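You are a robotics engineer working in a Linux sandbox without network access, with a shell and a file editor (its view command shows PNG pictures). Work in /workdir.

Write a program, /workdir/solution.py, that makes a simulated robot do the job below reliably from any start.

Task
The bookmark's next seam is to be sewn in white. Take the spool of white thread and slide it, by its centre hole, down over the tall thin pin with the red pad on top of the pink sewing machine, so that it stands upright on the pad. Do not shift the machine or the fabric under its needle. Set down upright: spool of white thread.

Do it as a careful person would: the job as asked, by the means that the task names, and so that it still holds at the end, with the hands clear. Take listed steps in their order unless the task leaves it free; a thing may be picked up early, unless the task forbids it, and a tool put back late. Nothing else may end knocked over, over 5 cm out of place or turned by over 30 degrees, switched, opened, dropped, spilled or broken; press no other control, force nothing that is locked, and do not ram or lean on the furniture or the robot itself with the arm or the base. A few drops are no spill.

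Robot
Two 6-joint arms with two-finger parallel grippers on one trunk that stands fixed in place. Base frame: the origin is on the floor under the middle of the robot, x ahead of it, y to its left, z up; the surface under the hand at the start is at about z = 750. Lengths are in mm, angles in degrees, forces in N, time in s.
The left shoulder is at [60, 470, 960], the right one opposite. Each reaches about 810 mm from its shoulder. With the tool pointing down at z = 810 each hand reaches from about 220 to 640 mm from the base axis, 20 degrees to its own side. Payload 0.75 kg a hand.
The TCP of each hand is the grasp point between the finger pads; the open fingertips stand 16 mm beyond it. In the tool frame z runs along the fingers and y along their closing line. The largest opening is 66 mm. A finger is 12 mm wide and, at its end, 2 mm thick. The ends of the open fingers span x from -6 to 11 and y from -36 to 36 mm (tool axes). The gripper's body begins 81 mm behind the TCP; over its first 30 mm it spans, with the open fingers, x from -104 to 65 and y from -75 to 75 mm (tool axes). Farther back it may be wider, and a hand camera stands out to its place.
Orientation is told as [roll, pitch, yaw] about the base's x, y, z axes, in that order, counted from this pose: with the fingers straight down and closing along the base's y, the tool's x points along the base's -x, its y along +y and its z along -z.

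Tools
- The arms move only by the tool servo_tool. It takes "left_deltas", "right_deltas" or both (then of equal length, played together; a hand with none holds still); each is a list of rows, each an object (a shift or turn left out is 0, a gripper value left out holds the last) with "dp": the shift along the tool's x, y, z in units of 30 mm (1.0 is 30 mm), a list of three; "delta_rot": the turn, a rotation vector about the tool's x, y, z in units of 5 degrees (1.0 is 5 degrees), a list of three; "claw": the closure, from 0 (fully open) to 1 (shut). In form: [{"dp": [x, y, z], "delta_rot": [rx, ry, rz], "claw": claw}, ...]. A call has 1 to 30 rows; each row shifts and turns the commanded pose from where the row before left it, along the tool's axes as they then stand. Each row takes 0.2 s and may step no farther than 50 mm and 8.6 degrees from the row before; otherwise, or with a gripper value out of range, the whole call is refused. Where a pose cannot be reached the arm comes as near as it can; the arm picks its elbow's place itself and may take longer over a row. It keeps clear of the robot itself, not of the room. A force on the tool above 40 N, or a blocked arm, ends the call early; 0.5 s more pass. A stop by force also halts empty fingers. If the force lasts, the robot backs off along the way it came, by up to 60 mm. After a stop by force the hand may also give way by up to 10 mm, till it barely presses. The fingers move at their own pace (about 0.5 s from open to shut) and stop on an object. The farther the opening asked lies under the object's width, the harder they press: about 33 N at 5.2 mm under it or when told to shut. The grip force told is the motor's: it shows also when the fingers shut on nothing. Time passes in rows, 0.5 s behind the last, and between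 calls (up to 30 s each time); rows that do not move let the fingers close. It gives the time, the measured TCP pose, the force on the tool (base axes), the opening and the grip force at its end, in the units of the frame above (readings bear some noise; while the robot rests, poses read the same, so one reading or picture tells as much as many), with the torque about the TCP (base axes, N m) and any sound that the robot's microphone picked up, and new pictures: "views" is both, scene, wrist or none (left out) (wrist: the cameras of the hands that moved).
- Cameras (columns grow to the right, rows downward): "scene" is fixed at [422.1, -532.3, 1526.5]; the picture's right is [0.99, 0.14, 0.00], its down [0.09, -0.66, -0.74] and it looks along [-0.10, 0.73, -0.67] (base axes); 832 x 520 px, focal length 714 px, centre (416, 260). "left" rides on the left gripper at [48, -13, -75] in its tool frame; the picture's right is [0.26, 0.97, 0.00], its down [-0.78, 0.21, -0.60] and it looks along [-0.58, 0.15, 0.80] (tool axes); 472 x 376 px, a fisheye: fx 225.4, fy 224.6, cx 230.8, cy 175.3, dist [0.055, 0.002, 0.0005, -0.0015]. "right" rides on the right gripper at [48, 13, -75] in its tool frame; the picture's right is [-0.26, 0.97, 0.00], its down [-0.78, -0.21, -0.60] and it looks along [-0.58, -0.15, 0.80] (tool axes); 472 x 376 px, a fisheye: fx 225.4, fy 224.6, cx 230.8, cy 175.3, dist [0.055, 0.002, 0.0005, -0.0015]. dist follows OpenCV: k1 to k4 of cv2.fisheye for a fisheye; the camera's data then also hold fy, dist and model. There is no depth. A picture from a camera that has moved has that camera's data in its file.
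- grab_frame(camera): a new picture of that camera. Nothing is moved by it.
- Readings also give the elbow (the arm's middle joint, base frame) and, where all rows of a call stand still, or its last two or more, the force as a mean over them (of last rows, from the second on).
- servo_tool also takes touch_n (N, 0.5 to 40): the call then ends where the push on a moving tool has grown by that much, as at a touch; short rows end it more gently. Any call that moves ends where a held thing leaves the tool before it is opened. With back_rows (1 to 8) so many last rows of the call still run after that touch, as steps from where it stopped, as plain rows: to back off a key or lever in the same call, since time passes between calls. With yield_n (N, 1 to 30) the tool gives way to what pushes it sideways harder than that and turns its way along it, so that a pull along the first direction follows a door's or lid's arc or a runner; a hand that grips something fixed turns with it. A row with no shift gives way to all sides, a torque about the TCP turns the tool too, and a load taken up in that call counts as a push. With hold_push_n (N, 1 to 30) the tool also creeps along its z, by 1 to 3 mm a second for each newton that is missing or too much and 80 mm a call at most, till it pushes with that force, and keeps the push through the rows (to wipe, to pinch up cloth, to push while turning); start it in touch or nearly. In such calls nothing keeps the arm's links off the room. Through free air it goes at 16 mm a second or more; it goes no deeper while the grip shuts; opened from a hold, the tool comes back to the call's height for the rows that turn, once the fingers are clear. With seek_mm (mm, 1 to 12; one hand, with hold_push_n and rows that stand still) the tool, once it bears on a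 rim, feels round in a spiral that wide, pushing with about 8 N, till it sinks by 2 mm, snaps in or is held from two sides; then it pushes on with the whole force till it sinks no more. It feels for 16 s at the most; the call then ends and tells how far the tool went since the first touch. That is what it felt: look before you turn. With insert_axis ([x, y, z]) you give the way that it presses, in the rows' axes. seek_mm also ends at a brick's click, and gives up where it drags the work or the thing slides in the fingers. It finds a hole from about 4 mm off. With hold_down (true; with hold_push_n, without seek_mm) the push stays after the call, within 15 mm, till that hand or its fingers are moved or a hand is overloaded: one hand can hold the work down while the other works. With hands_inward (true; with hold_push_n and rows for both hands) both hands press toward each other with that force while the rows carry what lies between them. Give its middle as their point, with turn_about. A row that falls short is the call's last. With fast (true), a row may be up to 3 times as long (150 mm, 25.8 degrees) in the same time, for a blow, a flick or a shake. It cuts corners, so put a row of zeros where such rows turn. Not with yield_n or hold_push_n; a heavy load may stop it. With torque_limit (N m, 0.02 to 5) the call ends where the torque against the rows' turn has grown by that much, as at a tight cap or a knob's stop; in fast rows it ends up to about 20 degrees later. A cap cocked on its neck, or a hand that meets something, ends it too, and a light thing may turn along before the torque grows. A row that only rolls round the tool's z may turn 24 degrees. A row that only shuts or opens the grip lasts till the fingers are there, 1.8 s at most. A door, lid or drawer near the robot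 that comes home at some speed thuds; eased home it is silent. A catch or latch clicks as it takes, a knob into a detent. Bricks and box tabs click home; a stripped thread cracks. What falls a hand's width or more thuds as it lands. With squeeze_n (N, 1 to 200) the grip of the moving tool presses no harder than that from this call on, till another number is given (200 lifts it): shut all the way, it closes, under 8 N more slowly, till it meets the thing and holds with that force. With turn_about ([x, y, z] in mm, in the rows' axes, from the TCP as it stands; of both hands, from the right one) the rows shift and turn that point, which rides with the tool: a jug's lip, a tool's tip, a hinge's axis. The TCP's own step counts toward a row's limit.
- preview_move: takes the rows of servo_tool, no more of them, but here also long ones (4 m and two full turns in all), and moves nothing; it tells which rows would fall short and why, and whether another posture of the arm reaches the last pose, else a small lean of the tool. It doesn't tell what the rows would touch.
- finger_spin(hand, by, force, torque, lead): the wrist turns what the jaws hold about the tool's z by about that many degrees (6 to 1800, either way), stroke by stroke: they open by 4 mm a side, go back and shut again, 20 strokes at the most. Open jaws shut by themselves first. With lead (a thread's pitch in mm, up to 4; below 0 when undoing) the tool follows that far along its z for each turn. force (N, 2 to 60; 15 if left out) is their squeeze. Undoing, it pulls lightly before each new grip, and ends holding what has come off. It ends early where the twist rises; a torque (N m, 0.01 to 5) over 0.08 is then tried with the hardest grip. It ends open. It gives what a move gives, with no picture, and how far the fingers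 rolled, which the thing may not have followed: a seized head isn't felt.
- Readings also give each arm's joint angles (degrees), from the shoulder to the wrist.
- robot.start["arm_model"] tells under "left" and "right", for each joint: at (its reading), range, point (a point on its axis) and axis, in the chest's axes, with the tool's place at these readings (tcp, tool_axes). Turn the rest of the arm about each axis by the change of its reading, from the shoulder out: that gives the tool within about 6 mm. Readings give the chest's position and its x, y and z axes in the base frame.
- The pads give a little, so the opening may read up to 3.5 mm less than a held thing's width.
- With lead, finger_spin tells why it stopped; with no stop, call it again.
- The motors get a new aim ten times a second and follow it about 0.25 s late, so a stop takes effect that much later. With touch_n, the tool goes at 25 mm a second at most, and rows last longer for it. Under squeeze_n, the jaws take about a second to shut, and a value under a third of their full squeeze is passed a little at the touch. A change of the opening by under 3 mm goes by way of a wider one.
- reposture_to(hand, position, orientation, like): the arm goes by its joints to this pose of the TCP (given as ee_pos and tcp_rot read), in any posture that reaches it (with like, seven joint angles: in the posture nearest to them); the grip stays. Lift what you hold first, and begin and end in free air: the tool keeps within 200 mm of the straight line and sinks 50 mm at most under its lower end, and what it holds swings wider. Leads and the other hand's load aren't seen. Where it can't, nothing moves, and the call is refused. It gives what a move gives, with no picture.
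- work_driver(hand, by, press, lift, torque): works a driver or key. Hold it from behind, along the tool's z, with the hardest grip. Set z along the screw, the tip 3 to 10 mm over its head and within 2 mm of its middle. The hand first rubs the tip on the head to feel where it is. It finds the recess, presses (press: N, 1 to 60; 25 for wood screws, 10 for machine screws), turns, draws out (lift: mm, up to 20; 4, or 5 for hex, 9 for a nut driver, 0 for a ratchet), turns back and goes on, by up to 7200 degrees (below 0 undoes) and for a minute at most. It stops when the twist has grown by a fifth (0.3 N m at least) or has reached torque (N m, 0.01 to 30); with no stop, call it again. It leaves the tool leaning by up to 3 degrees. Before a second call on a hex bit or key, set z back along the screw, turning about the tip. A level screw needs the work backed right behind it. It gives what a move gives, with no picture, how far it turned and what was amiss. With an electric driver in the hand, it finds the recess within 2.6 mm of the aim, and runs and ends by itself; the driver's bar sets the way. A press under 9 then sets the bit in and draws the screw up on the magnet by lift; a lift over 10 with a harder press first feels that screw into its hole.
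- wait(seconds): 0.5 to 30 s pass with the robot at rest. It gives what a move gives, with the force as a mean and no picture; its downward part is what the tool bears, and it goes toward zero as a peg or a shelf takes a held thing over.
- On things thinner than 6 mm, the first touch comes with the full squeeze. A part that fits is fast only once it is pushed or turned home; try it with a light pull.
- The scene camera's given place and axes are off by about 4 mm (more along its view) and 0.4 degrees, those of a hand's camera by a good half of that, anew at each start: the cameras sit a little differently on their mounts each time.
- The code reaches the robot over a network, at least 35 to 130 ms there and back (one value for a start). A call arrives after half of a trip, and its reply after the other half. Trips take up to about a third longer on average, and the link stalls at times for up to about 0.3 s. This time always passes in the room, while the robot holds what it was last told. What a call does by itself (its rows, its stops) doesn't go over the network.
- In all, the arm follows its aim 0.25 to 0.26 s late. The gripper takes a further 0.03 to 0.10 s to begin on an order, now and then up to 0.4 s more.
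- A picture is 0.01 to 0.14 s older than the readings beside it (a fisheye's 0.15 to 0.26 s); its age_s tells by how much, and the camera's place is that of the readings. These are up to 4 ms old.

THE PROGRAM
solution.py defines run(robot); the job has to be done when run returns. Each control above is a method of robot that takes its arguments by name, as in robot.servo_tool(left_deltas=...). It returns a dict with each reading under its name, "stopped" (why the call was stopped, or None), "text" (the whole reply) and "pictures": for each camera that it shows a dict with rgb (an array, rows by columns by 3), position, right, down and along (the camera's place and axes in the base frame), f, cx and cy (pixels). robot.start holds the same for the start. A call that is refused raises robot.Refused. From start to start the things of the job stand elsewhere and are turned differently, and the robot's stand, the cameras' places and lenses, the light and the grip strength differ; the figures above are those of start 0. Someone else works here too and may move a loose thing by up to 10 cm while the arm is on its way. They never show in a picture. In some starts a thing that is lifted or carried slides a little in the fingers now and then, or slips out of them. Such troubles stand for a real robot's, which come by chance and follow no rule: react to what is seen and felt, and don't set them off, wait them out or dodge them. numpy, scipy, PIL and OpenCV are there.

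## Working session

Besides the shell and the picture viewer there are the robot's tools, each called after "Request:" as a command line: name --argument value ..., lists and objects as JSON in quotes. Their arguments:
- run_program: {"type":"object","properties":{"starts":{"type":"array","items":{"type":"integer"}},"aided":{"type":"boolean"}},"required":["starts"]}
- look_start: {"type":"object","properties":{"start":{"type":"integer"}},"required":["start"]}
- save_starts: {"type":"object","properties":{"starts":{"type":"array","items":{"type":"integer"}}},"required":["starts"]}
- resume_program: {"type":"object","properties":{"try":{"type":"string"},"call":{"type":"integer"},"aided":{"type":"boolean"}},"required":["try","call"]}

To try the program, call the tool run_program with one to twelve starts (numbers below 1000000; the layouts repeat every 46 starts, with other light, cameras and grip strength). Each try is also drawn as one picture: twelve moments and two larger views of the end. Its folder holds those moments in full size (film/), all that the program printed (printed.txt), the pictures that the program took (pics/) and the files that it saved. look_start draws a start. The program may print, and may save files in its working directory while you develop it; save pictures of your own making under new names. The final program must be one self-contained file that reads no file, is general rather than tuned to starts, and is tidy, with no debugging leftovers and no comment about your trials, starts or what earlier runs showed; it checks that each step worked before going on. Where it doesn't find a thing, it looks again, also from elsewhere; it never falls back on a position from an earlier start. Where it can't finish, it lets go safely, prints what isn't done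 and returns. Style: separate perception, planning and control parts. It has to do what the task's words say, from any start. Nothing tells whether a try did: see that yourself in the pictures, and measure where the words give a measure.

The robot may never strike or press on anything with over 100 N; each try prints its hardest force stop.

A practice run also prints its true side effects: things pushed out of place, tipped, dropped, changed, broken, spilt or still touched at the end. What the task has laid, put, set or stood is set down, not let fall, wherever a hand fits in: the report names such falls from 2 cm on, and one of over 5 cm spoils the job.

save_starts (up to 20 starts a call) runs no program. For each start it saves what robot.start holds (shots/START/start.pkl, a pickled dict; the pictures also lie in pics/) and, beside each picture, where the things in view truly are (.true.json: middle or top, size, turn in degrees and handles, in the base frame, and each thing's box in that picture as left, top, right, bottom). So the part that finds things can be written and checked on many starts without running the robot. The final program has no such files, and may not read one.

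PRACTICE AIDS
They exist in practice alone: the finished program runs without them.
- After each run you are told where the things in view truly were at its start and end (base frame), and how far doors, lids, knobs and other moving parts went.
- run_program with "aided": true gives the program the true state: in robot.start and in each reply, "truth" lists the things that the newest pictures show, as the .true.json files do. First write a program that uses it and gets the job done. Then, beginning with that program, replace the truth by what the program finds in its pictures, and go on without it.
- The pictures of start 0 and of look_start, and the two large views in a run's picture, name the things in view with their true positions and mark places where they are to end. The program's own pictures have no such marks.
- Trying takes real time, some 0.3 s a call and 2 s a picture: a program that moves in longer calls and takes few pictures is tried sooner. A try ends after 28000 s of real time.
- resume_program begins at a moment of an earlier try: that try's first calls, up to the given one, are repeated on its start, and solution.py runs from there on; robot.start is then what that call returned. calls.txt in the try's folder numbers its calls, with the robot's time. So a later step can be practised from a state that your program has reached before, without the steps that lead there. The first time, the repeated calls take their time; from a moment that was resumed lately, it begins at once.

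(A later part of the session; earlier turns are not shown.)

Request:
run_program --starts '[0,1,4,5,11,35,36,42]' --aided true

```text
start 0: the program crashed; ended at 36 s after 24 calls; force stops 0; side effects: spool white is still touched; picture: runs/010_start0/film.png
truly, at the start (base frame, mm): spool of white thread middle [372.0, -13.0, 771.0], turned -79.0 degrees; spool pin top [522.0, 10.0, 969.0], turned -90.0 degrees; thread tension knob middle [466.0, 50.0, 924.0], turned to 135.0 degrees (shut 0.0, open 270.0); sewing light button middle [485.0, -42.0, 930.0], slid to -0.0 (shut 0.0, open 2.0); bobbin winder spindle middle [522.0, -32.0, 974.0], turned to -0.0 degrees (shut 0.0, open 360.0); speed switch middle [478.0, -51.0, 905.0], slid to 0.0 (shut 0.0, open 10.0); spindle cap middle [467.0, 1.0, 925.0], turned -90.0 degrees; top thread bobbin middle [475.0, 1.0, 924.0], turned -90.0 degrees; handwheel middle [516.0, -93.0, 908.0], turned to -0.0 degrees (shut 0.0, open 360.0); start and stop button middle [471.0, -50.0, 854.0], slid to -0.0 (shut 0.0, open 2.0); presser foot lever middle [558.0, 77.0, 859.0], turned to -0.0 degrees (shut 0.0, open 75.0); bobbin cover middle [484.0, 80.0, 802.0], slid to 0.0 (shut 0.0, open 34.0); presser foot middle [525.0, 79.0, 820.0], slid to 0.5 (shut 0.0, open 7.0); dotted fabric piece middle [511.0, 114.0, 802.0], its own corners [[467.0, 155.0, 795.0], [467.0, 73.0, 804.0], [555.0, 73.0, 804.0], [554.0, 154.0, 790.0]], 96% lying open; sewing machine middle [514.0, 29.0, 879.0], turned -90.0 degrees; lint brush middle [441.0, -166.0, 754.0], turned -82.0 degrees
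truly, at the end (base frame, mm): spool of white thread middle [497.0, 49.0, 1050.0], turned -70.0 degrees; spool pin top [522.0, 10.0, 969.0], turned -90.0 degrees; bobbin winder spindle middle [522.0, -32.0, 974.0], turned to -0.0 degrees (shut 0.0, open 360.0); thread take-up lever middle [488.0, 67.0, 942.0], turned to 0.0 degrees (shut 0.0, open 60.0); sewing light button middle [485.0, -42.0, 930.0], slid to -0.0 (shut 0.0, open 2.0); spindle cap middle [467.0, 1.0, 925.0], turned -90.0 degrees; top thread bobbin middle [475.0, 1.0, 924.0], turned -90.0 degrees; thread tension knob middle [466.0, 50.0, 924.0], turned to 135.0 degrees (shut 0.0, open 270.0); speed switch middle [478.0, -51.0, 905.0], slid to 0.0 (shut 0.0, open 10.0); handwheel middle [516.0, -93.0, 908.0], turned to -0.0 degrees (shut 0.0, open 360.0); start and stop button middle [471.0, -50.0, 854.0], slid to -0.0 (shut 0.0, open 2.0); presser foot lever middle [558.0, 77.0, 859.0], turned to -0.0 degrees (shut 0.0, open 75.0); sewing machine middle [514.0, 29.0, 879.0], turned -90.0 degrees; presser foot middle [525.0, 79.0, 820.0], slid to 0.5 (shut 0.0, open 7.0); bobbin cover middle [484.0, 80.0, 802.0], slid to 0.0 (shut 0.0, open 34.0); dotted fabric piece middle [511.0, 114.0, 802.0], its own corners [[467.0, 155.0, 795.0], [467.0, 73.0, 804.0], [555.0, 73.0, 804.0], [554.0, 154.0, 790.0]], 96% lying open
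truly, parts that move: thread tension knob turns from 0 (shut) to 270 (open) degrees: 135 at the start, 135 to 135 on the way, 135 at the end; sewing light button slides from 0 (shut) to 2 (open) mm: -0 at the start, -0 to -0 on the way, -0 at the end; bobbin winder spindle turns from 0 (shut) to 360 (open) degrees: -0 at the start, -0 to -0 on the way, -0 at the end; speed switch slides from 0 (shut) to 10 (open) mm: 0 at the start, 0 to 0 on the way, 0 at the end; handwheel turns from 0 (shut) to 360 (open) degrees: -0 at the start, -0 to -0 on the way, -0 at the end; start and stop button slides from 0 (shut) to 2 (open) mm: -0 at the start, -0 to -0 on the way, -0 at the end; presser foot lever turns from 0 (shut) to 75 (open) degrees: -0 at the start, -0 to -0 on the way, -0 at the end; bobbin cover slides from 0 (shut) to 34 (open) mm: 0 at the start, 0 to 0 on the way, 0 at the end
Traceback (most recent call last):
  File "solution.py", line 1523, in run
    try: _run(p)
         ~~~~^^^
  File "solution.py", line 1472, in run
    job.do()
    ~~~~~~^^
  File "solution.py", line 1448, in do
    self.advance()
    ~~~~~~~~~~~~^^
  File "solution.py", line 1436, in advance
    self.put_on_pin(staging)
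    ~~~~~~~~~~~~~~~^^^^^^^^^
  File "solution.py", line 1404, in put_on_pin
    threading.run()
    ~~~~~~~~~~~~~^^
  File "solution.py", line 1262, in run
    self.approach()
    ~~~~~~~~~~~~~^^
  File "solution.py", line 1213, in approach
    offset = self.measure()
  File "solution.py", line 1194, in measure
    offset = self.gauge.measure(view, self.hold.spool(), self.other_views())
  File "solution.py", line 599, in measure
    offset = offset_seen(hand_view, pin, spool)
  File "solution.py", line 532, in offset_seen
    offset.cov = offset.cov + slope @ rod.cov @ slope.T
                              ~~~~~~^~~~~~~~~
ValueError: matmul: Input operand 1 does not have enough dimensions (has 0, gufunc core with signature (n?,k),(k,m?)->(n?,m?) requires 1)

start 1: the program crashed; ended at 60 s after 37 calls; force stops 0; side effects: spool white is still touched; picture: runs/010_start1/film.png
truly, at the start (base frame, mm): spool of white thread middle [264.0, -126.0, 771.0], turned 179.0 degrees; spool pin top [522.0, 60.0, 969.0], turned -90.0 degrees; thread tension knob middle [466.0, 100.0, 924.0], turned to 135.0 degrees (shut 0.0, open 270.0); spindle cap middle [467.0, 51.0, 925.0], turned -90.0 degrees; top thread bobbin middle [475.0, 51.0, 924.0], turned -90.0 degrees; sewing light button middle [485.0, 8.0, 930.0], slid to -0.0 (shut 0.0, open 2.0); bobbin winder spindle middle [522.0, 18.0, 974.0], turned to -0.0 degrees (shut 0.0, open 360.0); handwheel middle [516.0, -43.0, 908.0], turned to -0.0 degrees (shut 0.0, open 360.0); start and stop button middle [471.0, 0.0, 854.0], slid to -0.0 (shut 0.0, open 2.0); sewing machine middle [514.0, 79.0, 879.0], turned -90.0 degrees; bobbin cover middle [485.0, 130.0, 802.0], slid to 0.0 (shut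 0.0, open 34.0); lint brush middle [441.0, -116.0, 754.0], turned -82.0 degrees; presser foot lever middle [558.0, 127.0, 859.0], turned to -0.0 degrees (shut 0.0, open 75.0); presser foot middle [525.0, 129.0, 820.0], slid to 0.5 (shut 0.0, open 7.0); dotted fabric piece middle [511.0, 164.0, 802.0], its own corners [[467.0, 205.0, 795.0], [467.0, 123.0, 804.0], [555.0, 123.0, 804.0], [555.0, 204.0, 790.0]], 96% lying open
truly, at the end (base frame, mm): spool of white thread middle [474.0, 99.0, 1059.0], turned -130.0 degrees; spool pin top [522.0, 60.0, 969.0], turned -90.0 degrees; bobbin winder spindle middle [522.0, 18.0, 974.0], turned to -0.0 degrees (shut 0.0, open 360.0); sewing light button middle [485.0, 8.0, 930.0], slid to -0.0 (shut 0.0, open 2.0); thread take-up lever middle [488.0, 117.0, 942.0], turned to 0.0 degrees (shut 0.0, open 60.0); spindle cap middle [467.0, 51.0, 925.0], turned -90.0 degrees; top thread bobbin middle [475.0, 51.0, 924.0], turned -90.0 degrees; speed switch middle [478.0, -1.0, 905.0], slid to 0.0 (shut 0.0, open 10.0); thread tension knob middle [466.0, 100.0, 924.0], turned to 135.0 degrees (shut 0.0, open 270.0); handwheel middle [516.0, -43.0, 908.0], turned to -0.0 degrees (shut 0.0, open 360.0); start and stop button middle [471.0, 0.0, 854.0], slid to -0.0 (shut 0.0, open 2.0); sewing machine middle [514.0, 79.0, 879.0], turned -90.0 degrees; presser foot lever middle [558.0, 127.0, 859.0], turned to -0.0 degrees (shut 0.0, open 75.0); presser foot middle [525.0, 129.0, 820.0], slid to 0.5 (shut 0.0, open 7.0); bobbin cover middle [485.0, 130.0, 802.0], slid to 0.0 (shut 0.0, open 34.0); yellow-headed pin middle [508.0, 169.0, 805.0], turned -89.0 degrees
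truly, parts that move: thread tension knob turns from 0 (shut) to 270 (open) degrees: 135 at the start, 135 to 135 on the way, 135 at the end; sewing light button slides from 0 (shut) to 2 (open) mm: -0 at the start, -0 to -0 on the way, -0 at the end; bobbin winder spindle turns from 0 (shut) to 360 (open) degrees: -0 at the start, -0 to -0 on the way, -0 at the end; handwheel turns from 0 (shut) to 360 (open) degrees: -0 at the start, -0 to -0 on the way, -0 at the end; start and stop button slides from 0 (shut) to 2 (open) mm: -0 at the start, -0 to -0 on the way, -0 at the end; bobbin cover slides from 0 (shut) to 34 (open) mm: 0 at the start, 0 to 0 on the way, 0 at the end; presser foot lever turns from 0 (shut) to 75 (open) degrees: -0 at the start, -0 to -0 on the way, -0 at the end; presser foot slides from 0 (shut) to 7 (open) mm: 0.5 at the start, 0.5 to 0.5 on the way, 0.5 at the end
Trying again: the spool is no longer where it was
Traceback (most recent call last):
  File "solution.py", line 1523, in run
    try: _run(p)
         ~~~~^^^
  File "solution.py", line 1472, in run
    job.do()
    ~~~~~~^^
  File "solution.py", line 1448, in do
    self.advance()
    ~~~~~~~~~~~~^^
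  File "solution.py", line 1436, in advance
    self.put_on_pin(staging)
    ~~~~~~~~~~~~~~~^^^^^^^^^
  File "solution.py", line 1404, in put_on_pin
    threading.run()
    ~~~~~~~~~~~~~^^
  File "solution.py", line 1262, in run
    self.approach()
    ~~~~~~~~~~~~~^^
  File "solution.py", line 1213, in approach
    offset = self.measure()
  File "solution.py", line 1194, in measure
    offset = self.gauge.measure(view, self.hold.spool(), self.other_views())
  File "solution.py", line 599, in measure
    offset = offset_seen(hand_view, pin, spool)
  File "solution.py", line 532, in offset_seen
    offset.cov = offset.cov + slope @ rod.cov @ slope.T
                              ~~~~~~^~~~~~~~~
ValueError: matmul: Input operand 1 does not have enough dimensions (has 0, gufunc core with signature (n?,k),(k,m?)->(n?,m?) requires 1)

start 4: the program crashed; ended at 39 s after 28 calls; force stops 0; side effects: spool white is still touched; picture: runs/010_start4/film.png
truly, at the start (base frame, mm): spool of white thread middle [332.0, -18.0, 771.0], turned 74.0 degrees; spool pin top [472.0, 10.0, 969.0], turned -90.0 degrees; thread tension knob middle [416.0, 50.0, 924.0], turned to 135.0 degrees (shut 0.0, open 270.0); spindle cap middle [417.0, 1.0, 925.0], turned -90.0 degrees; bobbin winder spindle middle [472.0, -32.0, 974.0], turned to -0.0 degrees (shut 0.0, open 360.0); top thread bobbin middle [425.0, 1.0, 924.0], turned -90.0 degrees; handwheel middle [466.0, -93.0, 908.0], turned to -0.0 degrees (shut 0.0, open 360.0); start and stop button middle [421.0, -50.0, 854.0], slid to -0.0 (shut 0.0, open 2.0); sewing machine middle [464.0, 29.0, 879.0], turned -90.0 degrees; presser foot lever middle [508.0, 77.0, 859.0], turned to -0.0 degrees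 (shut 0.0, open 75.0); bobbin cover middle [435.0, 80.0, 802.0], slid to 0.0 (shut 0.0, open 34.0); presser foot middle [475.0, 79.0, 820.0], slid to 0.5 (shut 0.0, open 7.0); lint brush middle [391.0, -166.0, 754.0], turned -82.0 degrees; dotted fabric piece middle [461.0, 114.0, 802.0], its own corners [[417.0, 155.0, 795.0], [417.0, 73.0, 804.0], [505.0, 73.0, 804.0], [505.0, 154.0, 790.0]], 96% lying open; fabric offcut middle [575.0, -252.0, 750.0], its own corners [[548.0, -230.0, 750.0], [561.0, -279.0, 750.0], [601.0, -275.0, 750.0], [589.0, -226.0, 750.0]], 100% lying open
truly, at the end (base frame, mm): spool of white thread middle [443.0, -22.0, 1047.0], turned 63.0 degrees; spool pin top [472.0, 10.0, 969.0], turned -90.0 degrees; bobbin winder spindle middle [472.0, -32.0, 974.0], turned to -0.0 degrees (shut 0.0, open 360.0); thread take-up lever middle [438.0, 67.0, 942.0], turned to 0.0 degrees (shut 0.0, open 60.0); thread tension knob middle [416.0, 50.0, 924.0], turned to 135.0 degrees (shut 0.0, open 270.0); sewing light button middle [435.0, -42.0, 930.0], slid to -0.0 (shut 0.0, open 2.0); spindle cap middle [417.0, 1.0, 925.0], turned -90.0 degrees; top thread bobbin middle [425.0, 1.0, 924.0], turned -90.0 degrees; speed switch middle [428.0, -51.0, 905.0], slid to 0.0 (shut 0.0, open 10.0); handwheel middle [466.0, -93.0, 908.0], turned to -0.0 degrees (shut 0.0, open 360.0); start and stop button middle [421.0, -50.0, 854.0], slid to -0.0 (shut 0.0, open 2.0); needle bar middle [470.0, 79.0, 854.0], slid to 0.1 (shut 0.0, open 15.0); presser foot lever middle [508.0, 77.0, 859.0], turned to -0.0 degrees (shut 0.0, open 75.0); sewing machine middle [464.0, 29.0, 879.0], turned -90.0 degrees; presser foot middle [475.0, 79.0, 820.0], slid to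 0.5 (shut 0.0, open 7.0); bobbin cover middle [435.0, 80.0, 802.0], slid to 0.0 (shut 0.0, open 34.0)
truly, parts that move: thread tension knob turns from 0 (shut) to 270 (open) degrees: 135 at the start, 135 to 135 on the way, 135 at the end; bobbin winder spindle turns from 0 (shut) to 360 (open) degrees: -0 at the start, -0 to -0 on the way, -0 at the end; handwheel turns from 0 (shut) to 360 (open) degrees: -0 at the start, -0 to -0 on the way, -0 at the end; start and stop button slides from 0 (shut) to 2 (open) mm: -0 at the start, -0 to -0 on the way, -0 at the end; presser foot lever turns from 0 (shut) to 75 (open) degrees: -0 at the start, -0 to -0 on the way, -0 at the end; bobbin cover slides from 0 (shut) to 34 (open) mm: 0 at the start, 0 to 0 on the way, 0 at the end; presser foot slides from 0 (shut) to 7 (open) mm: 0.5 at the start, 0.5 to 0.5 on the way, 0.5 at the end; sewing light button slides from 0 (shut) to 2 (open) mm: -0 at the start, -0 to -0 on the way, -0 at the end
Traceback (most recent call last):
  File "solution.py", line 1523, in run
    try: _run(p)
         ~~~~^^^
  File "solution.py", line 1472, in run
    job.do()
    ~~~~~~^^
  File "solution.py", line 1448, in do
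    self.advance()
    ~~~~~~~~~~~~^^
  File "solution.py", line 1436, in advance
    self.put_on_pin(staging)
    ~~~~~~~~~~~~~~~^^^^^^^^^
  File "solution.py", line 1404, in put_on_pin
    threading.run()
    ~~~~~~~~~~~~~^^
  File "solution.py", line 1262, in run
    self.approach()
    ~~~~~~~~~~~~~^^
  File "solution.py", line 1213, in approach
    offset = self.measure()
  File "solution.py", line 1194, in measure
    offset = self.gauge.measure(view, self.hold.spool(), self.other_views())
  File "solution.py", line 599, in measure
    offset = offset_seen(hand_view, pin, spool)
  File "solution.py", line 532, in offset_seen
    offset.cov = offset.cov + slope @ rod.cov @ slope.T
                              ~~~~~~^~~~~~~~~
ValueError: matmul: Input operand 1 does not have enough dimensions (has 0, gufunc core with signature (n?,k),(k,m?)->(n?,m?) requires 1)

start 5: the program ran to its end; ended at 39 s after 32 calls; force stops 0; side effects: tension knob was changed; spool white is still touched; picture: runs/010_start5/film.png
truly, at the start (base frame, mm): spool of white thread middle [392.0, -92.0, 771.0], turned 54.0 degrees; spool pin top [522.0, 10.0, 969.0], turned -90.0 degrees; thread tension knob middle [466.0, 50.0, 924.0], turned to 135.0 degrees (shut 0.0, open 270.0); spindle cap middle [467.0, 1.0, 925.0], turned -90.0 degrees; sewing light button middle [485.0, -42.0, 930.0], slid to -0.0 (shut 0.0, open 2.0); top thread bobbin middle [475.0, 1.0, 924.0], turned -90.0 degrees; speed switch middle [478.0, -51.0, 905.0], slid to 0.0 (shut 0.0, open 10.0); bobbin winder spindle middle [522.0, -32.0, 974.0], turned to -0.0 degrees (shut 0.0, open 360.0); handwheel middle [516.0, -93.0, 908.0], turned to -0.0 degrees (shut 0.0, open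 360.0); start and stop button middle [471.0, -50.0, 854.0], slid to -0.0 (shut 0.0, open 2.0); bobbin cover middle [484.0, 80.0, 802.0], slid to 0.0 (shut 0.0, open 34.0); sewing machine middle [514.0, 29.0, 879.0], turned -90.0 degrees; presser foot middle [525.0, 79.0, 820.0], slid to 0.5 (shut 0.0, open 7.0); dotted fabric piece middle [511.0, 114.0, 802.0], its own corners [[467.0, 155.0, 795.0], [467.0, 73.0, 804.0], [555.0, 73.0, 804.0], [554.0, 154.0, 790.0]], 96% lying open; lint brush middle [441.0, -166.0, 754.0], turned -82.0 degrees
truly, at the end (base frame, mm): spool of white thread middle [323.0, 377.0, 1119.0], turned 95.0 degrees; spool pin top [518.0, 11.0, 969.0], turned -92.0 degrees; handwheel middle [507.0, -91.0, 908.0], turned to -0.0 degrees (shut 0.0, open 360.0); thread tension knob middle [464.0, 53.0, 924.0], turned to 75.6 degrees (shut 0.0, open 270.0); sewing light button middle [478.0, -39.0, 930.0], slid to -0.0 (shut 0.0, open 2.0); bobbin winder spindle middle [516.0, -31.0, 974.0], turned to -0.0 degrees (shut 0.0, open 360.0); checked cotton middle [545.0, -475.0, 764.0], its own corners [[462.0, -372.0, 768.0], [459.0, -566.0, 763.0], [616.0, -573.0, 763.0], [619.0, -379.0, 764.0]], 100% lying open; wool pressing mat middle [540.0, -470.0, 756.0], turned -90.0 degrees; lint brush middle [441.0, -166.0, 754.0], turned -82.0 degrees; start and stop button middle [465.0, -46.0, 854.0], slid to -0.0 (shut 0.0, open 2.0); spindle cap middle [462.0, 4.0, 925.0], turned -96.0 degrees; needle bar middle [519.0, 80.0, 854.0], slid to 0.3 (shut 0.0, open 15.0); top thread bobbin middle [471.0, 4.0, 924.0], turned -92.0 degrees; pin dish middle [580.0, 380.0, 756.0], turned -90.0 degrees
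truly, parts that move: thread tension knob turns from 0 (shut) to 270 (open) degrees: 135 at the start, 75.6 to 135 on the way, 75.6 at the end; sewing light button slides from 0 (shut) to 2 (open) mm: -0 at the start, -0 to -0 on the way, -0 at the end; speed switch slides from 0 (shut) to 10 (open) mm: 0 at the start, 0 to 0 on the way, 0 at the end; bobbin winder spindle turns from 0 (shut) to 360 (open) degrees: -0 at the start, -0 to -0 on the way, -0 at the end; handwheel turns from 0 (shut) to 360 (open) degrees: -0 at the start, -0 to -0 on the way, -0 at the end; start and stop button slides from 0 (shut) to 2 (open) mm: -0 at the start, -0 to -0 on the way, -0 at the end; bobbin cover slides from 0 (shut) to 34 (open) mm: 0 at the start, 0 to 0 on the way, 0 at the end; presser foot slides from 0 (shut) to 7 (open) mm: 0.5 at the start, 0.5 to 0.5 on the way, 0.5 at the end
While letting go: there is no spot on which to set the spool down
While letting go: there is no spot on which to set the spool down
While letting go: there is no spot on which to set the spool down
Not done: the spool of white thread is not on the pin, as there is no spot on which to set the spool down

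start 11: the program crashed; ended at 107 s after 70 calls; force stops 0; side effects: spool white is still touched; picture: runs/010_start11/film.png
truly, at the start (base frame, mm): spool of white thread middle [225.0, -91.0, 771.0], turned 111.0 degrees; spool pin top [522.0, 60.0, 969.0], turned -90.0 degrees; thread tension knob middle [466.0, 100.0, 924.0], turned to 135.0 degrees (shut 0.0, open 270.0); spindle cap middle [467.0, 51.0, 925.0], turned -90.0 degrees; top thread bobbin middle [475.0, 51.0, 924.0], turned -90.0 degrees; sewing light button middle [485.0, 8.0, 930.0], slid to -0.0 (shut 0.0, open 2.0); bobbin winder spindle middle [522.0, 18.0, 974.0], turned to -0.0 degrees (shut 0.0, open 360.0); handwheel middle [516.0, -43.0, 908.0], turned to -0.0 degrees (shut 0.0, open 360.0); start and stop button middle [471.0, 0.0, 854.0], slid to -0.0 (shut 0.0, open 2.0); sewing machine middle [514.0, 79.0, 879.0], turned -90.0 degrees; bobbin cover middle [484.0, 130.0, 802.0], slid to 0.0 (shut 0.0, open 34.0); lint brush middle [441.0, -116.0, 754.0], turned -82.0 degrees; presser foot lever middle [558.0, 127.0, 859.0], turned to -0.0 degrees (shut 0.0, open 75.0); presser foot middle [525.0, 129.0, 820.0], slid to 0.5 (shut 0.0, open 7.0); dotted fabric piece middle [511.0, 164.0, 802.0], its own corners [[467.0, 205.0, 795.0], [467.0, 123.0, 804.0], [555.0, 123.0, 804.0], [554.0, 204.0, 790.0]], 96% lying open; floral fabric piece middle [512.0, 165.0, 800.0], its own corners [[468.0, 204.0, 788.0], [468.0, 124.0, 803.0], [556.0, 124.0, 803.0], [556.0, 205.0, 789.0]], 98% lying open
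truly, at the end (base frame, mm): spool of white thread middle [490.0, 93.0, 1051.0], turned -67.0 degrees; spool pin top [522.0, 60.0, 969.0], turned -90.0 degrees; bobbin winder spindle middle [522.0, 18.0, 974.0], turned to -0.0 degrees (shut 0.0, open 360.0); sewing light button middle [485.0, 8.0, 930.0], slid to -0.0 (shut 0.0, open 2.0); thread take-up lever middle [488.0, 117.0, 942.0], turned to 0.0 degrees (shut 0.0, open 60.0); spindle cap middle [467.0, 51.0, 925.0], turned -90.0 degrees; top thread bobbin middle [475.0, 51.0, 924.0], turned -90.0 degrees; speed switch middle [478.0, -1.0, 905.0], slid to 0.0 (shut 0.0, open 10.0); thread tension knob middle [466.0, 100.0, 924.0], turned to 135.0 degrees (shut 0.0, open 270.0); handwheel middle [516.0, -43.0, 908.0], turned to -0.0 degrees (shut 0.0, open 360.0); start and stop button middle [471.0, 0.0, 854.0], slid to -0.0 (shut 0.0, open 2.0); presser foot lever middle [558.0, 127.0, 859.0], turned to -0.0 degrees (shut 0.0, open 75.0); sewing machine middle [514.0, 79.0, 879.0], turned -90.0 degrees; presser foot middle [525.0, 129.0, 820.0], slid to 0.5 (shut 0.0, open 7.0); bobbin cover middle [484.0, 130.0, 802.0], slid to 0.0 (shut 0.0, open 34.0); dotted fabric piece middle [511.0, 164.0, 802.0], its own corners [[467.0, 205.0, 795.0], [467.0, 123.0, 804.0], [555.0, 123.0, 804.0], [554.0, 204.0, 790.0]], 96% lying open
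truly, parts that move: thread tension knob turns from 0 (shut) to 270 (open) degrees: 135 at the start, 135 to 135 on the way, 135 at the end; sewing light button slides from 0 (shut) to 2 (open) mm: -0 at the start, -0 to -0 on the way, -0 at the end; bobbin winder spindle turns from 0 (shut) to 360 (open) degrees: -0 at the start, -0 to -0 on the way, -0 at the end; handwheel turns from 0 (shut) to 360 (open) degrees: -0 at the start, -0 to -0 on the way, -0 at the end; start and stop button slides from 0 (shut) to 2 (open) mm: -0 at the start, -0 to -0 on the way, -0 at the end; bobbin cover slides from 0 (shut) to 34 (open) mm: 0 at the start, 0 to 0 on the way, 0 at the end; presser foot lever turns from 0 (shut) to 75 (open) degrees: -0 at the start, -0 to -0 on the way, -0 at the end; presser foot slides from 0 (shut) to 7 (open) mm: 0.5 at the start, 0.5 to 0.5 on the way, 0.5 at the end
Traceback (most recent call last):
  File "solution.py", line 1523, in run
    try: _run(p)
         ~~~~^^^
  File "solution.py", line 1472, in run
    job.do()
    ~~~~~~^^
  File "solution.py", line 1448, in do
    self.advance()
    ~~~~~~~~~~~~^^
  File "solution.py", line 1436, in advance
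    self.put_on_pin(staging)
    ~~~~~~~~~~~~~~~^^^^^^^^^
  File "solution.py", line 1404, in put_on_pin
    threading.run()
    ~~~~~~~~~~~~~^^
  File "solution.py", line 1262, in run
    self.approach()
    ~~~~~~~~~~~~~^^
  File "solution.py", line 1213, in approach
    offset = self.measure()
  File "solution.py", line 1194, in measure
    offset = self.gauge.measure(view, self.hold.spool(), self.other_views())
  File "solution.py", line 599, in measure
    offset = offset_seen(hand_view, pin, spool)
  File "solution.py", line 532, in offset_seen
    offset.cov = offset.cov + slope @ rod.cov @ slope.T
                              ~~~~~~^~~~~~~~~
ValueError: matmul: Input operand 1 does not have enough dimensions (has 0, gufunc core with signature (n?,k),(k,m?)->(n?,m?) requires 1)

start 35: the program crashed; ended at 107 s after 71 calls; force stops 0; side effects: spool white is still touched; picture: runs/010_start35/film.png
truly, at the start (base frame, mm): spool of white thread middle [203.0, -70.0, 771.0], turned -101.0 degrees; spool pin top [522.0, 10.0, 969.0], turned -90.0 degrees; thread tension knob middle [466.0, 50.0, 924.0], turned to 135.0 degrees (shut 0.0, open 270.0); spindle cap middle [467.0, 1.0, 925.0], turned -90.0 degrees; top thread bobbin middle [475.0, 1.0, 924.0], turned -90.0 degrees; sewing light button middle [485.0, -42.0, 930.0], slid to -0.0 (shut 0.0, open 2.0); bobbin winder spindle middle [522.0, -32.0, 974.0], turned to -0.0 degrees (shut 0.0, open 360.0); handwheel middle [516.0, -93.0, 908.0], turned to -0.0 degrees (shut 0.0, open 360.0); start and stop button middle [471.0, -50.0, 854.0], slid to -0.0 (shut 0.0, open 2.0); sewing machine middle [514.0, 29.0, 879.0], turned -90.0 degrees; bobbin cover middle [485.0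, 80.0, 802.0], slid to 0.0 (shut 0.0, open 34.0); presser foot middle [525.0, 79.0, 820.0], slid to 0.5 (shut 0.0, open 7.0); dotted fabric piece middle [511.0, 114.0, 802.0], its own corners [[467.0, 155.0, 795.0], [467.0, 73.0, 804.0], [555.0, 73.0, 804.0], [555.0, 154.0, 790.0]], 96% lying open; lint brush middle [441.0, -166.0, 754.0], turned -82.0 degrees
truly, at the end (base frame, mm): spool of white thread middle [491.0, 39.0, 1038.0], turned 149.0 degrees; spool pin top [522.0, 10.0, 969.0], turned -90.0 degrees; bobbin winder spindle middle [522.0, -32.0, 974.0], turned to -0.0 degrees (shut 0.0, open 360.0); sewing light button middle [485.0, -42.0, 930.0], slid to -0.0 (shut 0.0, open 2.0); thread take-up lever middle [488.0, 67.0, 942.0], turned to 0.0 degrees (shut 0.0, open 60.0); spindle cap middle [467.0, 1.0, 925.0], turned -90.0 degrees; top thread bobbin middle [475.0, 1.0, 924.0], turned -90.0 degrees; speed switch middle [478.0, -51.0, 905.0], slid to 0.0 (shut 0.0, open 10.0); thread tension knob middle [466.0, 50.0, 924.0], turned to 135.0 degrees (shut 0.0, open 270.0); handwheel middle [516.0, -93.0, 908.0], turned to -0.0 degrees (shut 0.0, open 360.0); start and stop button middle [471.0, -50.0, 854.0], slid to -0.0 (shut 0.0, open 2.0); sewing machine middle [514.0, 29.0, 879.0], turned -90.0 degrees; presser foot middle [525.0, 79.0, 820.0], slid to 0.5 (shut 0.0, open 7.0); bobbin cover middle [485.0, 80.0, 802.0], slid to 0.0 (shut 0.0, open 34.0); dotted fabric piece middle [511.0, 114.0, 802.0], its own corners [[467.0, 155.0, 795.0], [467.0, 73.0, 804.0], [555.0, 73.0, 804.0], [555.0, 154.0, 790.0]], 96% lying open; lower bobbin middle [498.0, 84.0, 794.0], turned -90.0 degrees
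truly, parts that move: thread tension knob turns from 0 (shut) to 270 (open) degrees: 135 at the start, 135 to 135 on the way, 135 at the end; sewing light button slides from 0 (shut) to 2 (open) mm: -0 at the start, -0 to -0 on the way, -0 at the end; bobbin winder spindle turns from 0 (shut) to 360 (open) degrees: -0 at the start, -0 to -0 on the way, -0 at the end; handwheel turns from 0 (shut) to 360 (open) degrees: -0 at the start, -0 to -0 on the way, -0 at the end; start and stop button slides from 0 (shut) to 2 (open) mm: -0 at the start, -0 to -0 on the way, -0 at the end; bobbin cover slides from 0 (shut) to 34 (open) mm: 0 at the start, 0 to 0 on the way, 0 at the end; presser foot slides from 0 (shut) to 7 (open) mm: 0.5 at the start, 0.5 to 0.5 on the way, 0.5 at the end; needle bar slides from 0 (shut) to 15 (open) mm: 0.1 at the start, 0.1 to 0.1 on the way, 0.1 at the end
Traceback (most recent call last):
  File "solution.py", line 1523, in run
    try: _run(p)
         ~~~~^^^
  File "solution.py", line 1472, in run
    job.do()
    ~~~~~~^^
  File "solution.py", line 1448, in do
    self.advance()
    ~~~~~~~~~~~~^^
  File "solution.py", line 1436, in advance
    self.put_on_pin(staging)
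    ~~~~~~~~~~~~~~~^^^^^^^^^
  File "solution.py", line 1404, in put_on_pin
    threading.run()
    ~~~~~~~~~~~~~^^
  File "solution.py", line 1262, in run
    self.approach()
    ~~~~~~~~~~~~~^^
  File "solution.py", line 1213, in approach
    offset = self.measure()
  File "solution.py", line 1194, in measure
    offset = self.gauge.measure(view, self.hold.spool(), self.other_views())
  File "solution.py", line 599, in measure
    offset = offset_seen(hand_view, pin, spool)
  File "solution.py", line 532, in offset_seen
    offset.cov = offset.cov + slope @ rod.cov @ slope.T
                              ~~~~~~^~~~~~~~~
ValueError: matmul: Input operand 1 does not have enough dimensions (has 0, gufunc core with signature (n?,k),(k,m?)->(n?,m?) requires 1)

start 36: the program crashed; ended at 105 s after 65 calls; force stops 0; side effects: spool white is still touched; picture: runs/010_start36/film.png
truly, at the start (base frame, mm): spool of white thread middle [233.0, -106.0, 771.0], turned 42.0 degrees; spool pin top [447.0, -291.0, 969.0], turned -135.0 degrees; bobbin winder spindle middle [417.0, -321.0, 974.0], turned to -0.0 degrees (shut 0.0, open 360.0); handwheel middle [370.0, -360.0, 908.0], turned to -0.0 degrees (shut 0.0, open 360.0); sewing light button middle [384.0, -302.0, 930.0], slid to -0.0 (shut 0.0, open 2.0); speed switch middle [373.0, -304.0, 905.0], slid to 0.0 (shut 0.0, open 10.0); top thread bobbin middle [407.0, -265.0, 924.0], turned -135.0 degrees; spindle cap middle [401.0, -259.0, 925.0], turned -135.0 degrees; start and stop button middle [369.0, -298.0, 854.0], slid to -0.0 (shut 0.0, open 2.0); thread tension knob middle [435.0, -224.0, 924.0], turned to 135.0 degrees (shut 0.0, open 270.0); sewing machine middle [455.0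, -272.0, 879.0], turned -135.0 degrees; presser foot lever middle [520.0, -269.0, 859.0], turned to -0.0 degrees (shut 0.0, open 75.0); fabric offcut middle [334.0, -550.0, 750.0], its own corners [[331.0, -515.0, 750.0], [305.0, -558.0, 750.0], [337.0, -584.0, 750.0], [363.0, -541.0, 750.0]], 100% lying open; presser foot middle [498.0, -245.0, 820.0], slid to 0.5 (shut 0.0, open 7.0); lint brush middle [265.0, -358.0, 754.0], turned -127.0 degrees; sewing machine cord middle [492.0, -598.0, 763.0]
truly, at the end (base frame, mm): spool of white thread middle [405.0, -313.0, 1044.0], turned 41.0 degrees; spool pin top [447.0, -291.0, 969.0], turned -135.0 degrees; bobbin winder spindle middle [417.0, -321.0, 974.0], turned to -0.0 degrees (shut 0.0, open 360.0); sewing light button middle [384.0, -302.0, 930.0], slid to -0.0 (shut 0.0, open 2.0); thread take-up lever middle [464.0, -227.0, 942.0], turned to 0.0 degrees (shut 0.0, open 60.0); thread tension knob middle [435.0, -224.0, 924.0], turned to 135.0 degrees (shut 0.0, open 270.0); top thread bobbin middle [407.0, -265.0, 924.0], turned -135.0 degrees; spindle cap middle [401.0, -259.0, 925.0], turned -135.0 degrees; speed switch middle [373.0, -304.0, 905.0], slid to 0.0 (shut 0.0, open 10.0); handwheel middle [370.0, -360.0, 908.0], turned to -0.0 degrees (shut 0.0, open 360.0); start and stop button middle [369.0, -298.0, 854.0], slid to -0.0 (shut 0.0, open 2.0); sewing machine middle [455.0, -272.0, 879.0], turned -135.0 degrees; needle bar middle [494.0, -241.0, 854.0], slid to 0.1 (shut 0.0, open 15.0); presser foot lever middle [520.0, -269.0, 859.0], turned to -0.0 degrees (shut 0.0, open 75.0); presser foot middle [498.0, -245.0, 820.0], slid to 0.5 (shut 0.0, open 7.0); bobbin cover middle [470.0,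 -216.0, 802.0], slid to 0.0 (shut 0.0, open 34.0)
truly, parts that move: bobbin winder spindle turns from 0 (shut) to 360 (open) degrees: -0 at the start, -0 to -0 on the way, -0 at the end; handwheel turns from 0 (shut) to 360 (open) degrees: -0 at the start, -0 to -0 on the way, -0 at the end; sewing light button slides from 0 (shut) to 2 (open) mm: -0 at the start, -0 to -0 on the way, -0 at the end; speed switch slides from 0 (shut) to 10 (open) mm: 0 at the start, 0 to 0 on the way, 0 at the end; start and stop button slides from 0 (shut) to 2 (open) mm: -0 at the start, -0 to -0 on the way, -0 at the end; thread tension knob turns from 0 (shut) to 270 (open) degrees: 135 at the start, 135 to 135 on the way, 135 at the end; presser foot lever turns from 0 (shut) to 75 (open) degrees: -0 at the start, -0 to -0 on the way, -0 at the end; presser foot slides from 0 (shut) to 7 (open) mm: 0.5 at the start, 0.5 to 0.5 on the way, 0.5 at the end
Traceback (most recent call last):
  File "solution.py", line 1523, in run
    try: _run(p)
         ~~~~^^^
  File "solution.py", line 1472, in run
    job.do()
    ~~~~~~^^
  File "solution.py", line 1448, in do
    self.advance()
    ~~~~~~~~~~~~^^
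  File "solution.py", line 1436, in advance
    self.put_on_pin(staging)
    ~~~~~~~~~~~~~~~^^^^^^^^^
  File "solution.py", line 1404, in put_on_pin
    threading.run()
    ~~~~~~~~~~~~~^^
  File "solution.py", line 1262, in run
    self.approach()
    ~~~~~~~~~~~~~^^
  File "solution.py", line 1213, in approach
    offset = self.measure()
  File "solution.py", line 1194, in measure
    offset = self.gauge.measure(view, self.hold.spool(), self.other_views())
  File "solution.py", line 599, in measure
    offset = offset_seen(hand_view, pin, spool)
  File "solution.py", line 532, in offset_seen
    offset.cov = offset.cov + slope @ rod.cov @ slope.T
                              ~~~~~~^~~~~~~~~
ValueError: matmul: Input operand 1 does not have enough dimensions (has 0, gufunc core with signature (n?,k),(k,m?)->(n?,m?) requires 1)

start 42: the program crashed; ended at 42 s after 26 calls; force stops 0; side effects: spool white is still touched; picture: runs/010_start42/film.png
truly, at the start (base frame, mm): spool of white thread middle [276.0, -158.0, 771.0], turned 18.0 degrees; spool pin top [482.0, -327.0, 969.0], turned -135.0 degrees; bobbin winder spindle middle [453.0, -356.0, 974.0], turned to -0.0 degrees (shut 0.0, open 360.0); handwheel middle [405.0, -395.0, 908.0], turned to -0.0 degrees (shut 0.0, open 360.0); spindle cap middle [437.0, -294.0, 925.0], turned -135.0 degrees; top thread bobbin middle [442.0, -300.0, 924.0], turned -135.0 degrees; thread tension knob middle [471.0, -259.0, 924.0], turned to 135.0 degrees (shut 0.0, open 270.0); start and stop button middle [404.0, -333.0, 854.0], slid to -0.0 (shut 0.0, open 2.0); sewing machine middle [490.0, -308.0, 879.0], turned -135.0 degrees; lint brush middle [300.0, -394.0, 754.0], turned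 -127.0 degrees; needle bar middle [529.0, -277.0, 854.0], slid to 0.1 (shut 0.0, open 15.0); presser foot lever middle [556.0, -305.0, 859.0], turned to -0.0 degrees (shut 0.0, open 75.0); presser foot middle [533.0, -280.0, 820.0], slid to 0.5 (shut 0.0, open 7.0); bobbin cover middle [505.0, -251.0, 802.0], slid to 0.0 (shut 0.0, open 34.0)
truly, at the end (base frame, mm): spool of white thread middle [446.0, -341.0, 1046.0], turned -47.0 degrees; spool pin top [482.0, -327.0, 969.0], turned -135.0 degrees; bobbin winder spindle middle [453.0, -356.0, 974.0], turned to -0.0 degrees (shut 0.0, open 360.0); sewing light button middle [419.0, -337.0, 930.0], slid to -0.0 (shut 0.0, open 2.0); top thread bobbin middle [442.0, -300.0, 924.0], turned -135.0 degrees; spindle cap middle [437.0, -294.0, 925.0], turned -135.0 degrees; thread take-up lever middle [499.0, -262.0, 942.0], turned to 0.0 degrees (shut 0.0, open 60.0); speed switch middle [408.0, -339.0, 905.0], slid to 0.0 (shut 0.0, open 10.0); thread tension knob middle [471.0, -259.0, 924.0], turned to 135.0 degrees (shut 0.0, open 270.0); handwheel middle [405.0, -395.0, 908.0], turned to -0.0 degrees (shut 0.0, open 360.0); start and stop button middle [404.0, -333.0, 854.0], slid to -0.0 (shut 0.0, open 2.0); sewing machine middle [490.0, -308.0, 879.0], turned -135.0 degrees; needle bar middle [529.0, -277.0, 854.0], slid to 0.1 (shut 0.0, open 15.0); presser foot lever middle [556.0, -305.0, 859.0], turned to -0.0 degrees (shut 0.0, open 75.0); presser foot middle [533.0, -280.0, 820.0], slid to 0.5 (shut 0.0, open 7.0); bobbin cover middle [505.0, -251.0, 802.0], slid to 0.0 (shut 0.0, open 34.0)
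truly, parts that move: bobbin winder spindle turns from 0 (shut) to 360 (open) degrees: -0 at the start, -0 to -0 on the way, -0 at the end; handwheel turns from 0 (shut) to 360 (open) degrees: -0 at the start, -0 to -0 on the way, -0 at the end; thread tension knob turns from 0 (shut) to 270 (open) degrees: 135 at the start, 135 to 135 on the way, 135 at the end; start and stop button slides from 0 (shut) to 2 (open) mm: -0 at the start, -0 to -0 on the way, -0 at the end; needle bar slides from 0 (shut) to 15 (open) mm: 0.1 at the start, 0.1 to 0.1 on the way, 0.1 at the end; presser foot lever turns from 0 (shut) to 75 (open) degrees: -0 at the start, -0 to -0 on the way, -0 at the end; presser foot slides from 0 (shut) to 7 (open) mm: 0.5 at the start, 0.5 to 0.5 on the way, 0.5 at the end; bobbin cover slides from 0 (shut) to 34 (open) mm: 0 at the start, 0 to 0 on the way, 0 at the end
Traceback (most recent call last):
  File "solution.py", line 1523, in run
    try: _run(p)
         ~~~~^^^
  File "solution.py", line 1472, in run
    job.do()
    ~~~~~~^^
  File "solution.py", line 1448, in do
    self.advance()
    ~~~~~~~~~~~~^^
  File "solution.py", line 1436, in advance
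    self.put_on_pin(staging)
    ~~~~~~~~~~~~~~~^^^^^^^^^
  File "solution.py", line 1404, in put_on_pin
    threading.run()
    ~~~~~~~~~~~~~^^
  File "solution.py", line 1262, in run
    self.approach()
    ~~~~~~~~~~~~~^^
  File "solution.py", line 1213, in approach
    offset = self.measure()
  File "solution.py", line 1194, in measure
    offset = self.gauge.measure(view, self.hold.spool(), self.other_views())
  File "solution.py", line 599, in measure
    offset = offset_seen(hand_view, pin, spool)
  File "solution.py", line 532, in offset_seen
    offset.cov = offset.cov + slope @ rod.cov @ slope.T
                              ~~~~~~^~~~~~~~~
ValueError: matmul: Input operand 1 does not have enough dimensions (has 0, gufunc core with signature (n?,k),(k,m?)->(n?,m?) requires 1)
```

```bash
cd /workdir && cut -c1-250 runs/010_start5/out.txt | head -50
```

```text
MACHINE ([514.0, 29.0, 879.0], -90.0, 0)
[1|2] arm left p[ 335.4  368.  1113.7] q[-20.3 -23.7 105.1  -0.   80.2  -0.3] err[-0.3   1.52 -0.36  0.    0.44 -0.3 ] F[11.0, -3.1, 8.7] w66.0 
[2|3] arm right p[ 335.2 -368.3 1113.7] q[ 20.3 -23.8 105.2   0.   80.2   0.3] err[ 0.3   1.42 -0.26 -0.    0.44  0.3 ] F[9.3, 4.4, 7.9] w66.0 
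[3|3] room [ 698.63 -109.42  960.89] lean[ 0.03 -0.14] sd[2.46 2.64 2.54 0.37 0.37] pin.q=0.26 heading=48.10
[4|3] on pad [ 695.4  -107.98  958.92] lean[-2.96  0.49] sd[1.38 1.44 1.41 0.85 0.89] spool.q=0.29 miss=5.02 red=0.85
[5|3] search spool=None
[6|3] search [ 388.86 -107.28  772.55] lean[-1.2   1.52] sd[1.88 7.33 5.77 1.05 1.54] spool.q=0.68
[6|3] grasp [ 388.86 -107.28  772.55] lean[-1.2   1.52] sd[1.88 7.33 5.77 1.05 1.54] grasp=Grasp(hand='left', lean=45.0, azimuth=np.float64(-60.0), opening=66.0)
[7|8] arm left p[ 335.1  369.5 1112.7] q[-20.1 -23.9 105.5  -0.   80.   -0. ] err[-0.1   1.32  0.04  0.    0.24  0.  ] F[8.3, -3.4, 4.6] w66.0 
[8|14] arm left p[348.7 -36.4 899.2] q[-60.4  26.7  95.8   1.7  12.2  -1.9] err[ 0.29  0.13  0.77 -0.5   0.6   0.54] F[-6.4, 14.5, 2.8] w66.0 
[9|14] look [ 403.81 -106.23  753.64] lean[-3.7   3.62] sd[0.7  0.9  0.99 0.55 0.63] spool.q=0.85 TRUE ([392.0, -92.0, 771.0], 0)
[10|16] arm left p[377.7 -61.4 839.6] q[-59.   38.9  87.   -2.1   9.1   2.4] err[-0.01  0.23  0.87 -0.79  0.52  1.03] F[-10.6, 13.9, 4.9] w66.0 
[11|16] near [ 402.41 -102.15  755.46] lean[-3.57  4.2 ] sd[0.36 0.49 0.4  0.38 0.46] spool.q=0.50 miss=[ 23.09 -38.85 -58.26] TRUE ([392.0, -92.0, 771.0], 0)
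[12|19] arm left p[388.5 -78.2 810.9] q[-59.   45.4  80.5  -1.7   9.4   2.1] err[-0.05  0.26  0.78  1.62  0.11 -1.61] F[-8.8, 16.1, 4.9] w66.0 
[13|19] near [397.17 -95.5  756.54] lean[-1.09  1.62] sd[0.22 0.28 0.16 0.3  0.34] spool.q=0.65 miss=[  8.18 -16.56 -28.37] TRUE ([392.0, -92.0, 771.0], 0)
[14|21] arm left p[397.3 -93.6 781.9] q[-58.9  51.8  74.1  -3.1   9.2   3.3] err[ 0.12  0.24  0.99 -0.18 -0.12  0.05] F[-10.5, 19.0, 4.9] w66.0 
[15|21] near [396.99 -94.31 756.13] lean[-1.52  1.96] sd[0.16 0.2  0.08 0.3  0.33] spool.q=0.56 miss=[-1.    0.18  0.2 ] TRUE ([392.0, -92.0, 771.0], 0)
[16|24] arm left p[396.9 -94.8 781.7] q[-59.   51.9  73.8  -4.6   9.4   5. ] err[ 0.02  0.34  0.69 -1.68  0.08  1.75] F[-11.6, 15.5, 5.3] w23.0 
[17|26] arm left p[394.8 -92.8 813.6] q[-59.   47.8  74.5  -3.3  13.6   3.8] err[-0.06  3.04 -0.12  0.58  0.12 -0.51] F[11.2, -17.0, -9.0] w22.9 
[18|26] held [395.72 -90.97 788.12] lean[-1.01  1.49] sd[0.17 0.18 0.08 0.33 0.34] spool.q=0.60 grip=[18.57  1.77 17.48] lean=42.40 TRUE ([392.0, -88.0, 803.0], 1)
[20|34] arm left p[ 328.7  369.7 1127.1] q[-20.4 -26.5 105.4  -0.1  79.7   0.3] err[-0.47  1.54 -0.36  0.16  0.01  0.03] F[9.2, -5.4, 7.3] w22.8 
[21|35] arm left p[ 328.1  370.3 1127.2] q[-20.4 -26.6 105.4  -0.1  79.8   0.3] err[-0.47  1.44 -0.36  0.16  0.11  0.03] F[11.0, -4.4, 6.9] w22.8 
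[22|35] held [ 316.91  375.79 1105.19] lean[23.09 -8.12] sd[0.18 0.1  0.14 0.72 0.26] spool.q=0.61 grip=[19.58  1.21 15.97] lean=46.68 TRUE ([324.0, 377.0, 1119.0], 28)
[23|35] relay above=None spots=[(inf, array([558., -64.])), (inf, array([536., -44.])), (inf, array([513., -24.])), (inf, array([588., -30.])), (inf, array([566., -10.])), (inf, array([543.,  10.])), (inf, array([618.,   3.])), (inf, array([596.,  23
[24|35] held [ 316.59  375.85 1105.01] lean[23.85 -8.19] sd[0.19 0.1  0.14 0.72 0.26] spool.q=0.61 grip=[19.94  1.14 16.02] lean=47.50 TRUE ([324.0, 377.0, 1119.0], 28)
[25|35] held [ 316.57  375.95 1104.96] lean[24.05 -8.21] sd[0.19 0.1  0.14 0.72 0.26] spool.q=0.62 grip=[20.01  1.23 16.04] lean=47.72 TRUE ([324.0, 377.0, 1119.0], 28)
[26|35] relay above=None spots=[(inf, array([558., -64.])), (inf, array([536., -44.])), (inf, array([513., -24.])), (inf, array([588., -30.])), (inf, array([566., -10.])), (inf, array([543.,  10.])), (inf, array([618.,   3.])), (inf, array([596.,  23
[27|35] held [ 316.46  375.98 1104.83] lean[24.09 -8.23] sd[0.2  0.11 0.14 0.75 0.27] spool.q=0.61 grip=[20.16  1.22 16.12] lean=47.76 TRUE ([324.0, 377.0, 1119.0], 28)
[28|35] held [ 316.43  376.08 1104.86] lean[24.02 -8.22] sd[0.19 0.1  0.14 0.73 0.26] spool.q=0.62 grip=[20.22  1.31 16.07] lean=47.69 TRUE ([324.0, 377.0, 1119.0], 28)
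[29|35] relay above=None spots=[(inf, array([558., -64.])), (inf, array([536., -44.])), (inf, array([513., -24.])), (inf, array([588., -30.])), (inf, array([566., -10.])), (inf, array([543.,  10.])), (inf, array([618.,   3.])), (inf, array([596.,  23
[30|35] held [ 316.32  376.1  1104.73] lean[24.14 -8.2 ] sd[0.19 0.1  0.14 0.74 0.26] spool.q=0.61 grip=[20.37  1.28 16.15] lean=47.81 TRUE ([323.0, 377.0, 1119.0], 28)
[31|35] held [ 316.25  376.1  1104.69] lean[24.13 -8.22] sd[0.19 0.1  0.14 0.74 0.26] spool.q=0.61 grip=[20.44  1.26 16.16] lean=47.81 TRUE ([323.0, 377.0, 1119.0], 28)
[32|35] relay above=None spots=[(inf, array([558., -64.])), (inf, array([536., -44.])), (inf, array([513., -24.])), (inf, array([588., -30.])), (inf, array([566., -10.])), (inf, array([543.,  10.])), (inf, array([618.,   3.])), (inf, array([596.,  23
real 70s cpu 8s
```

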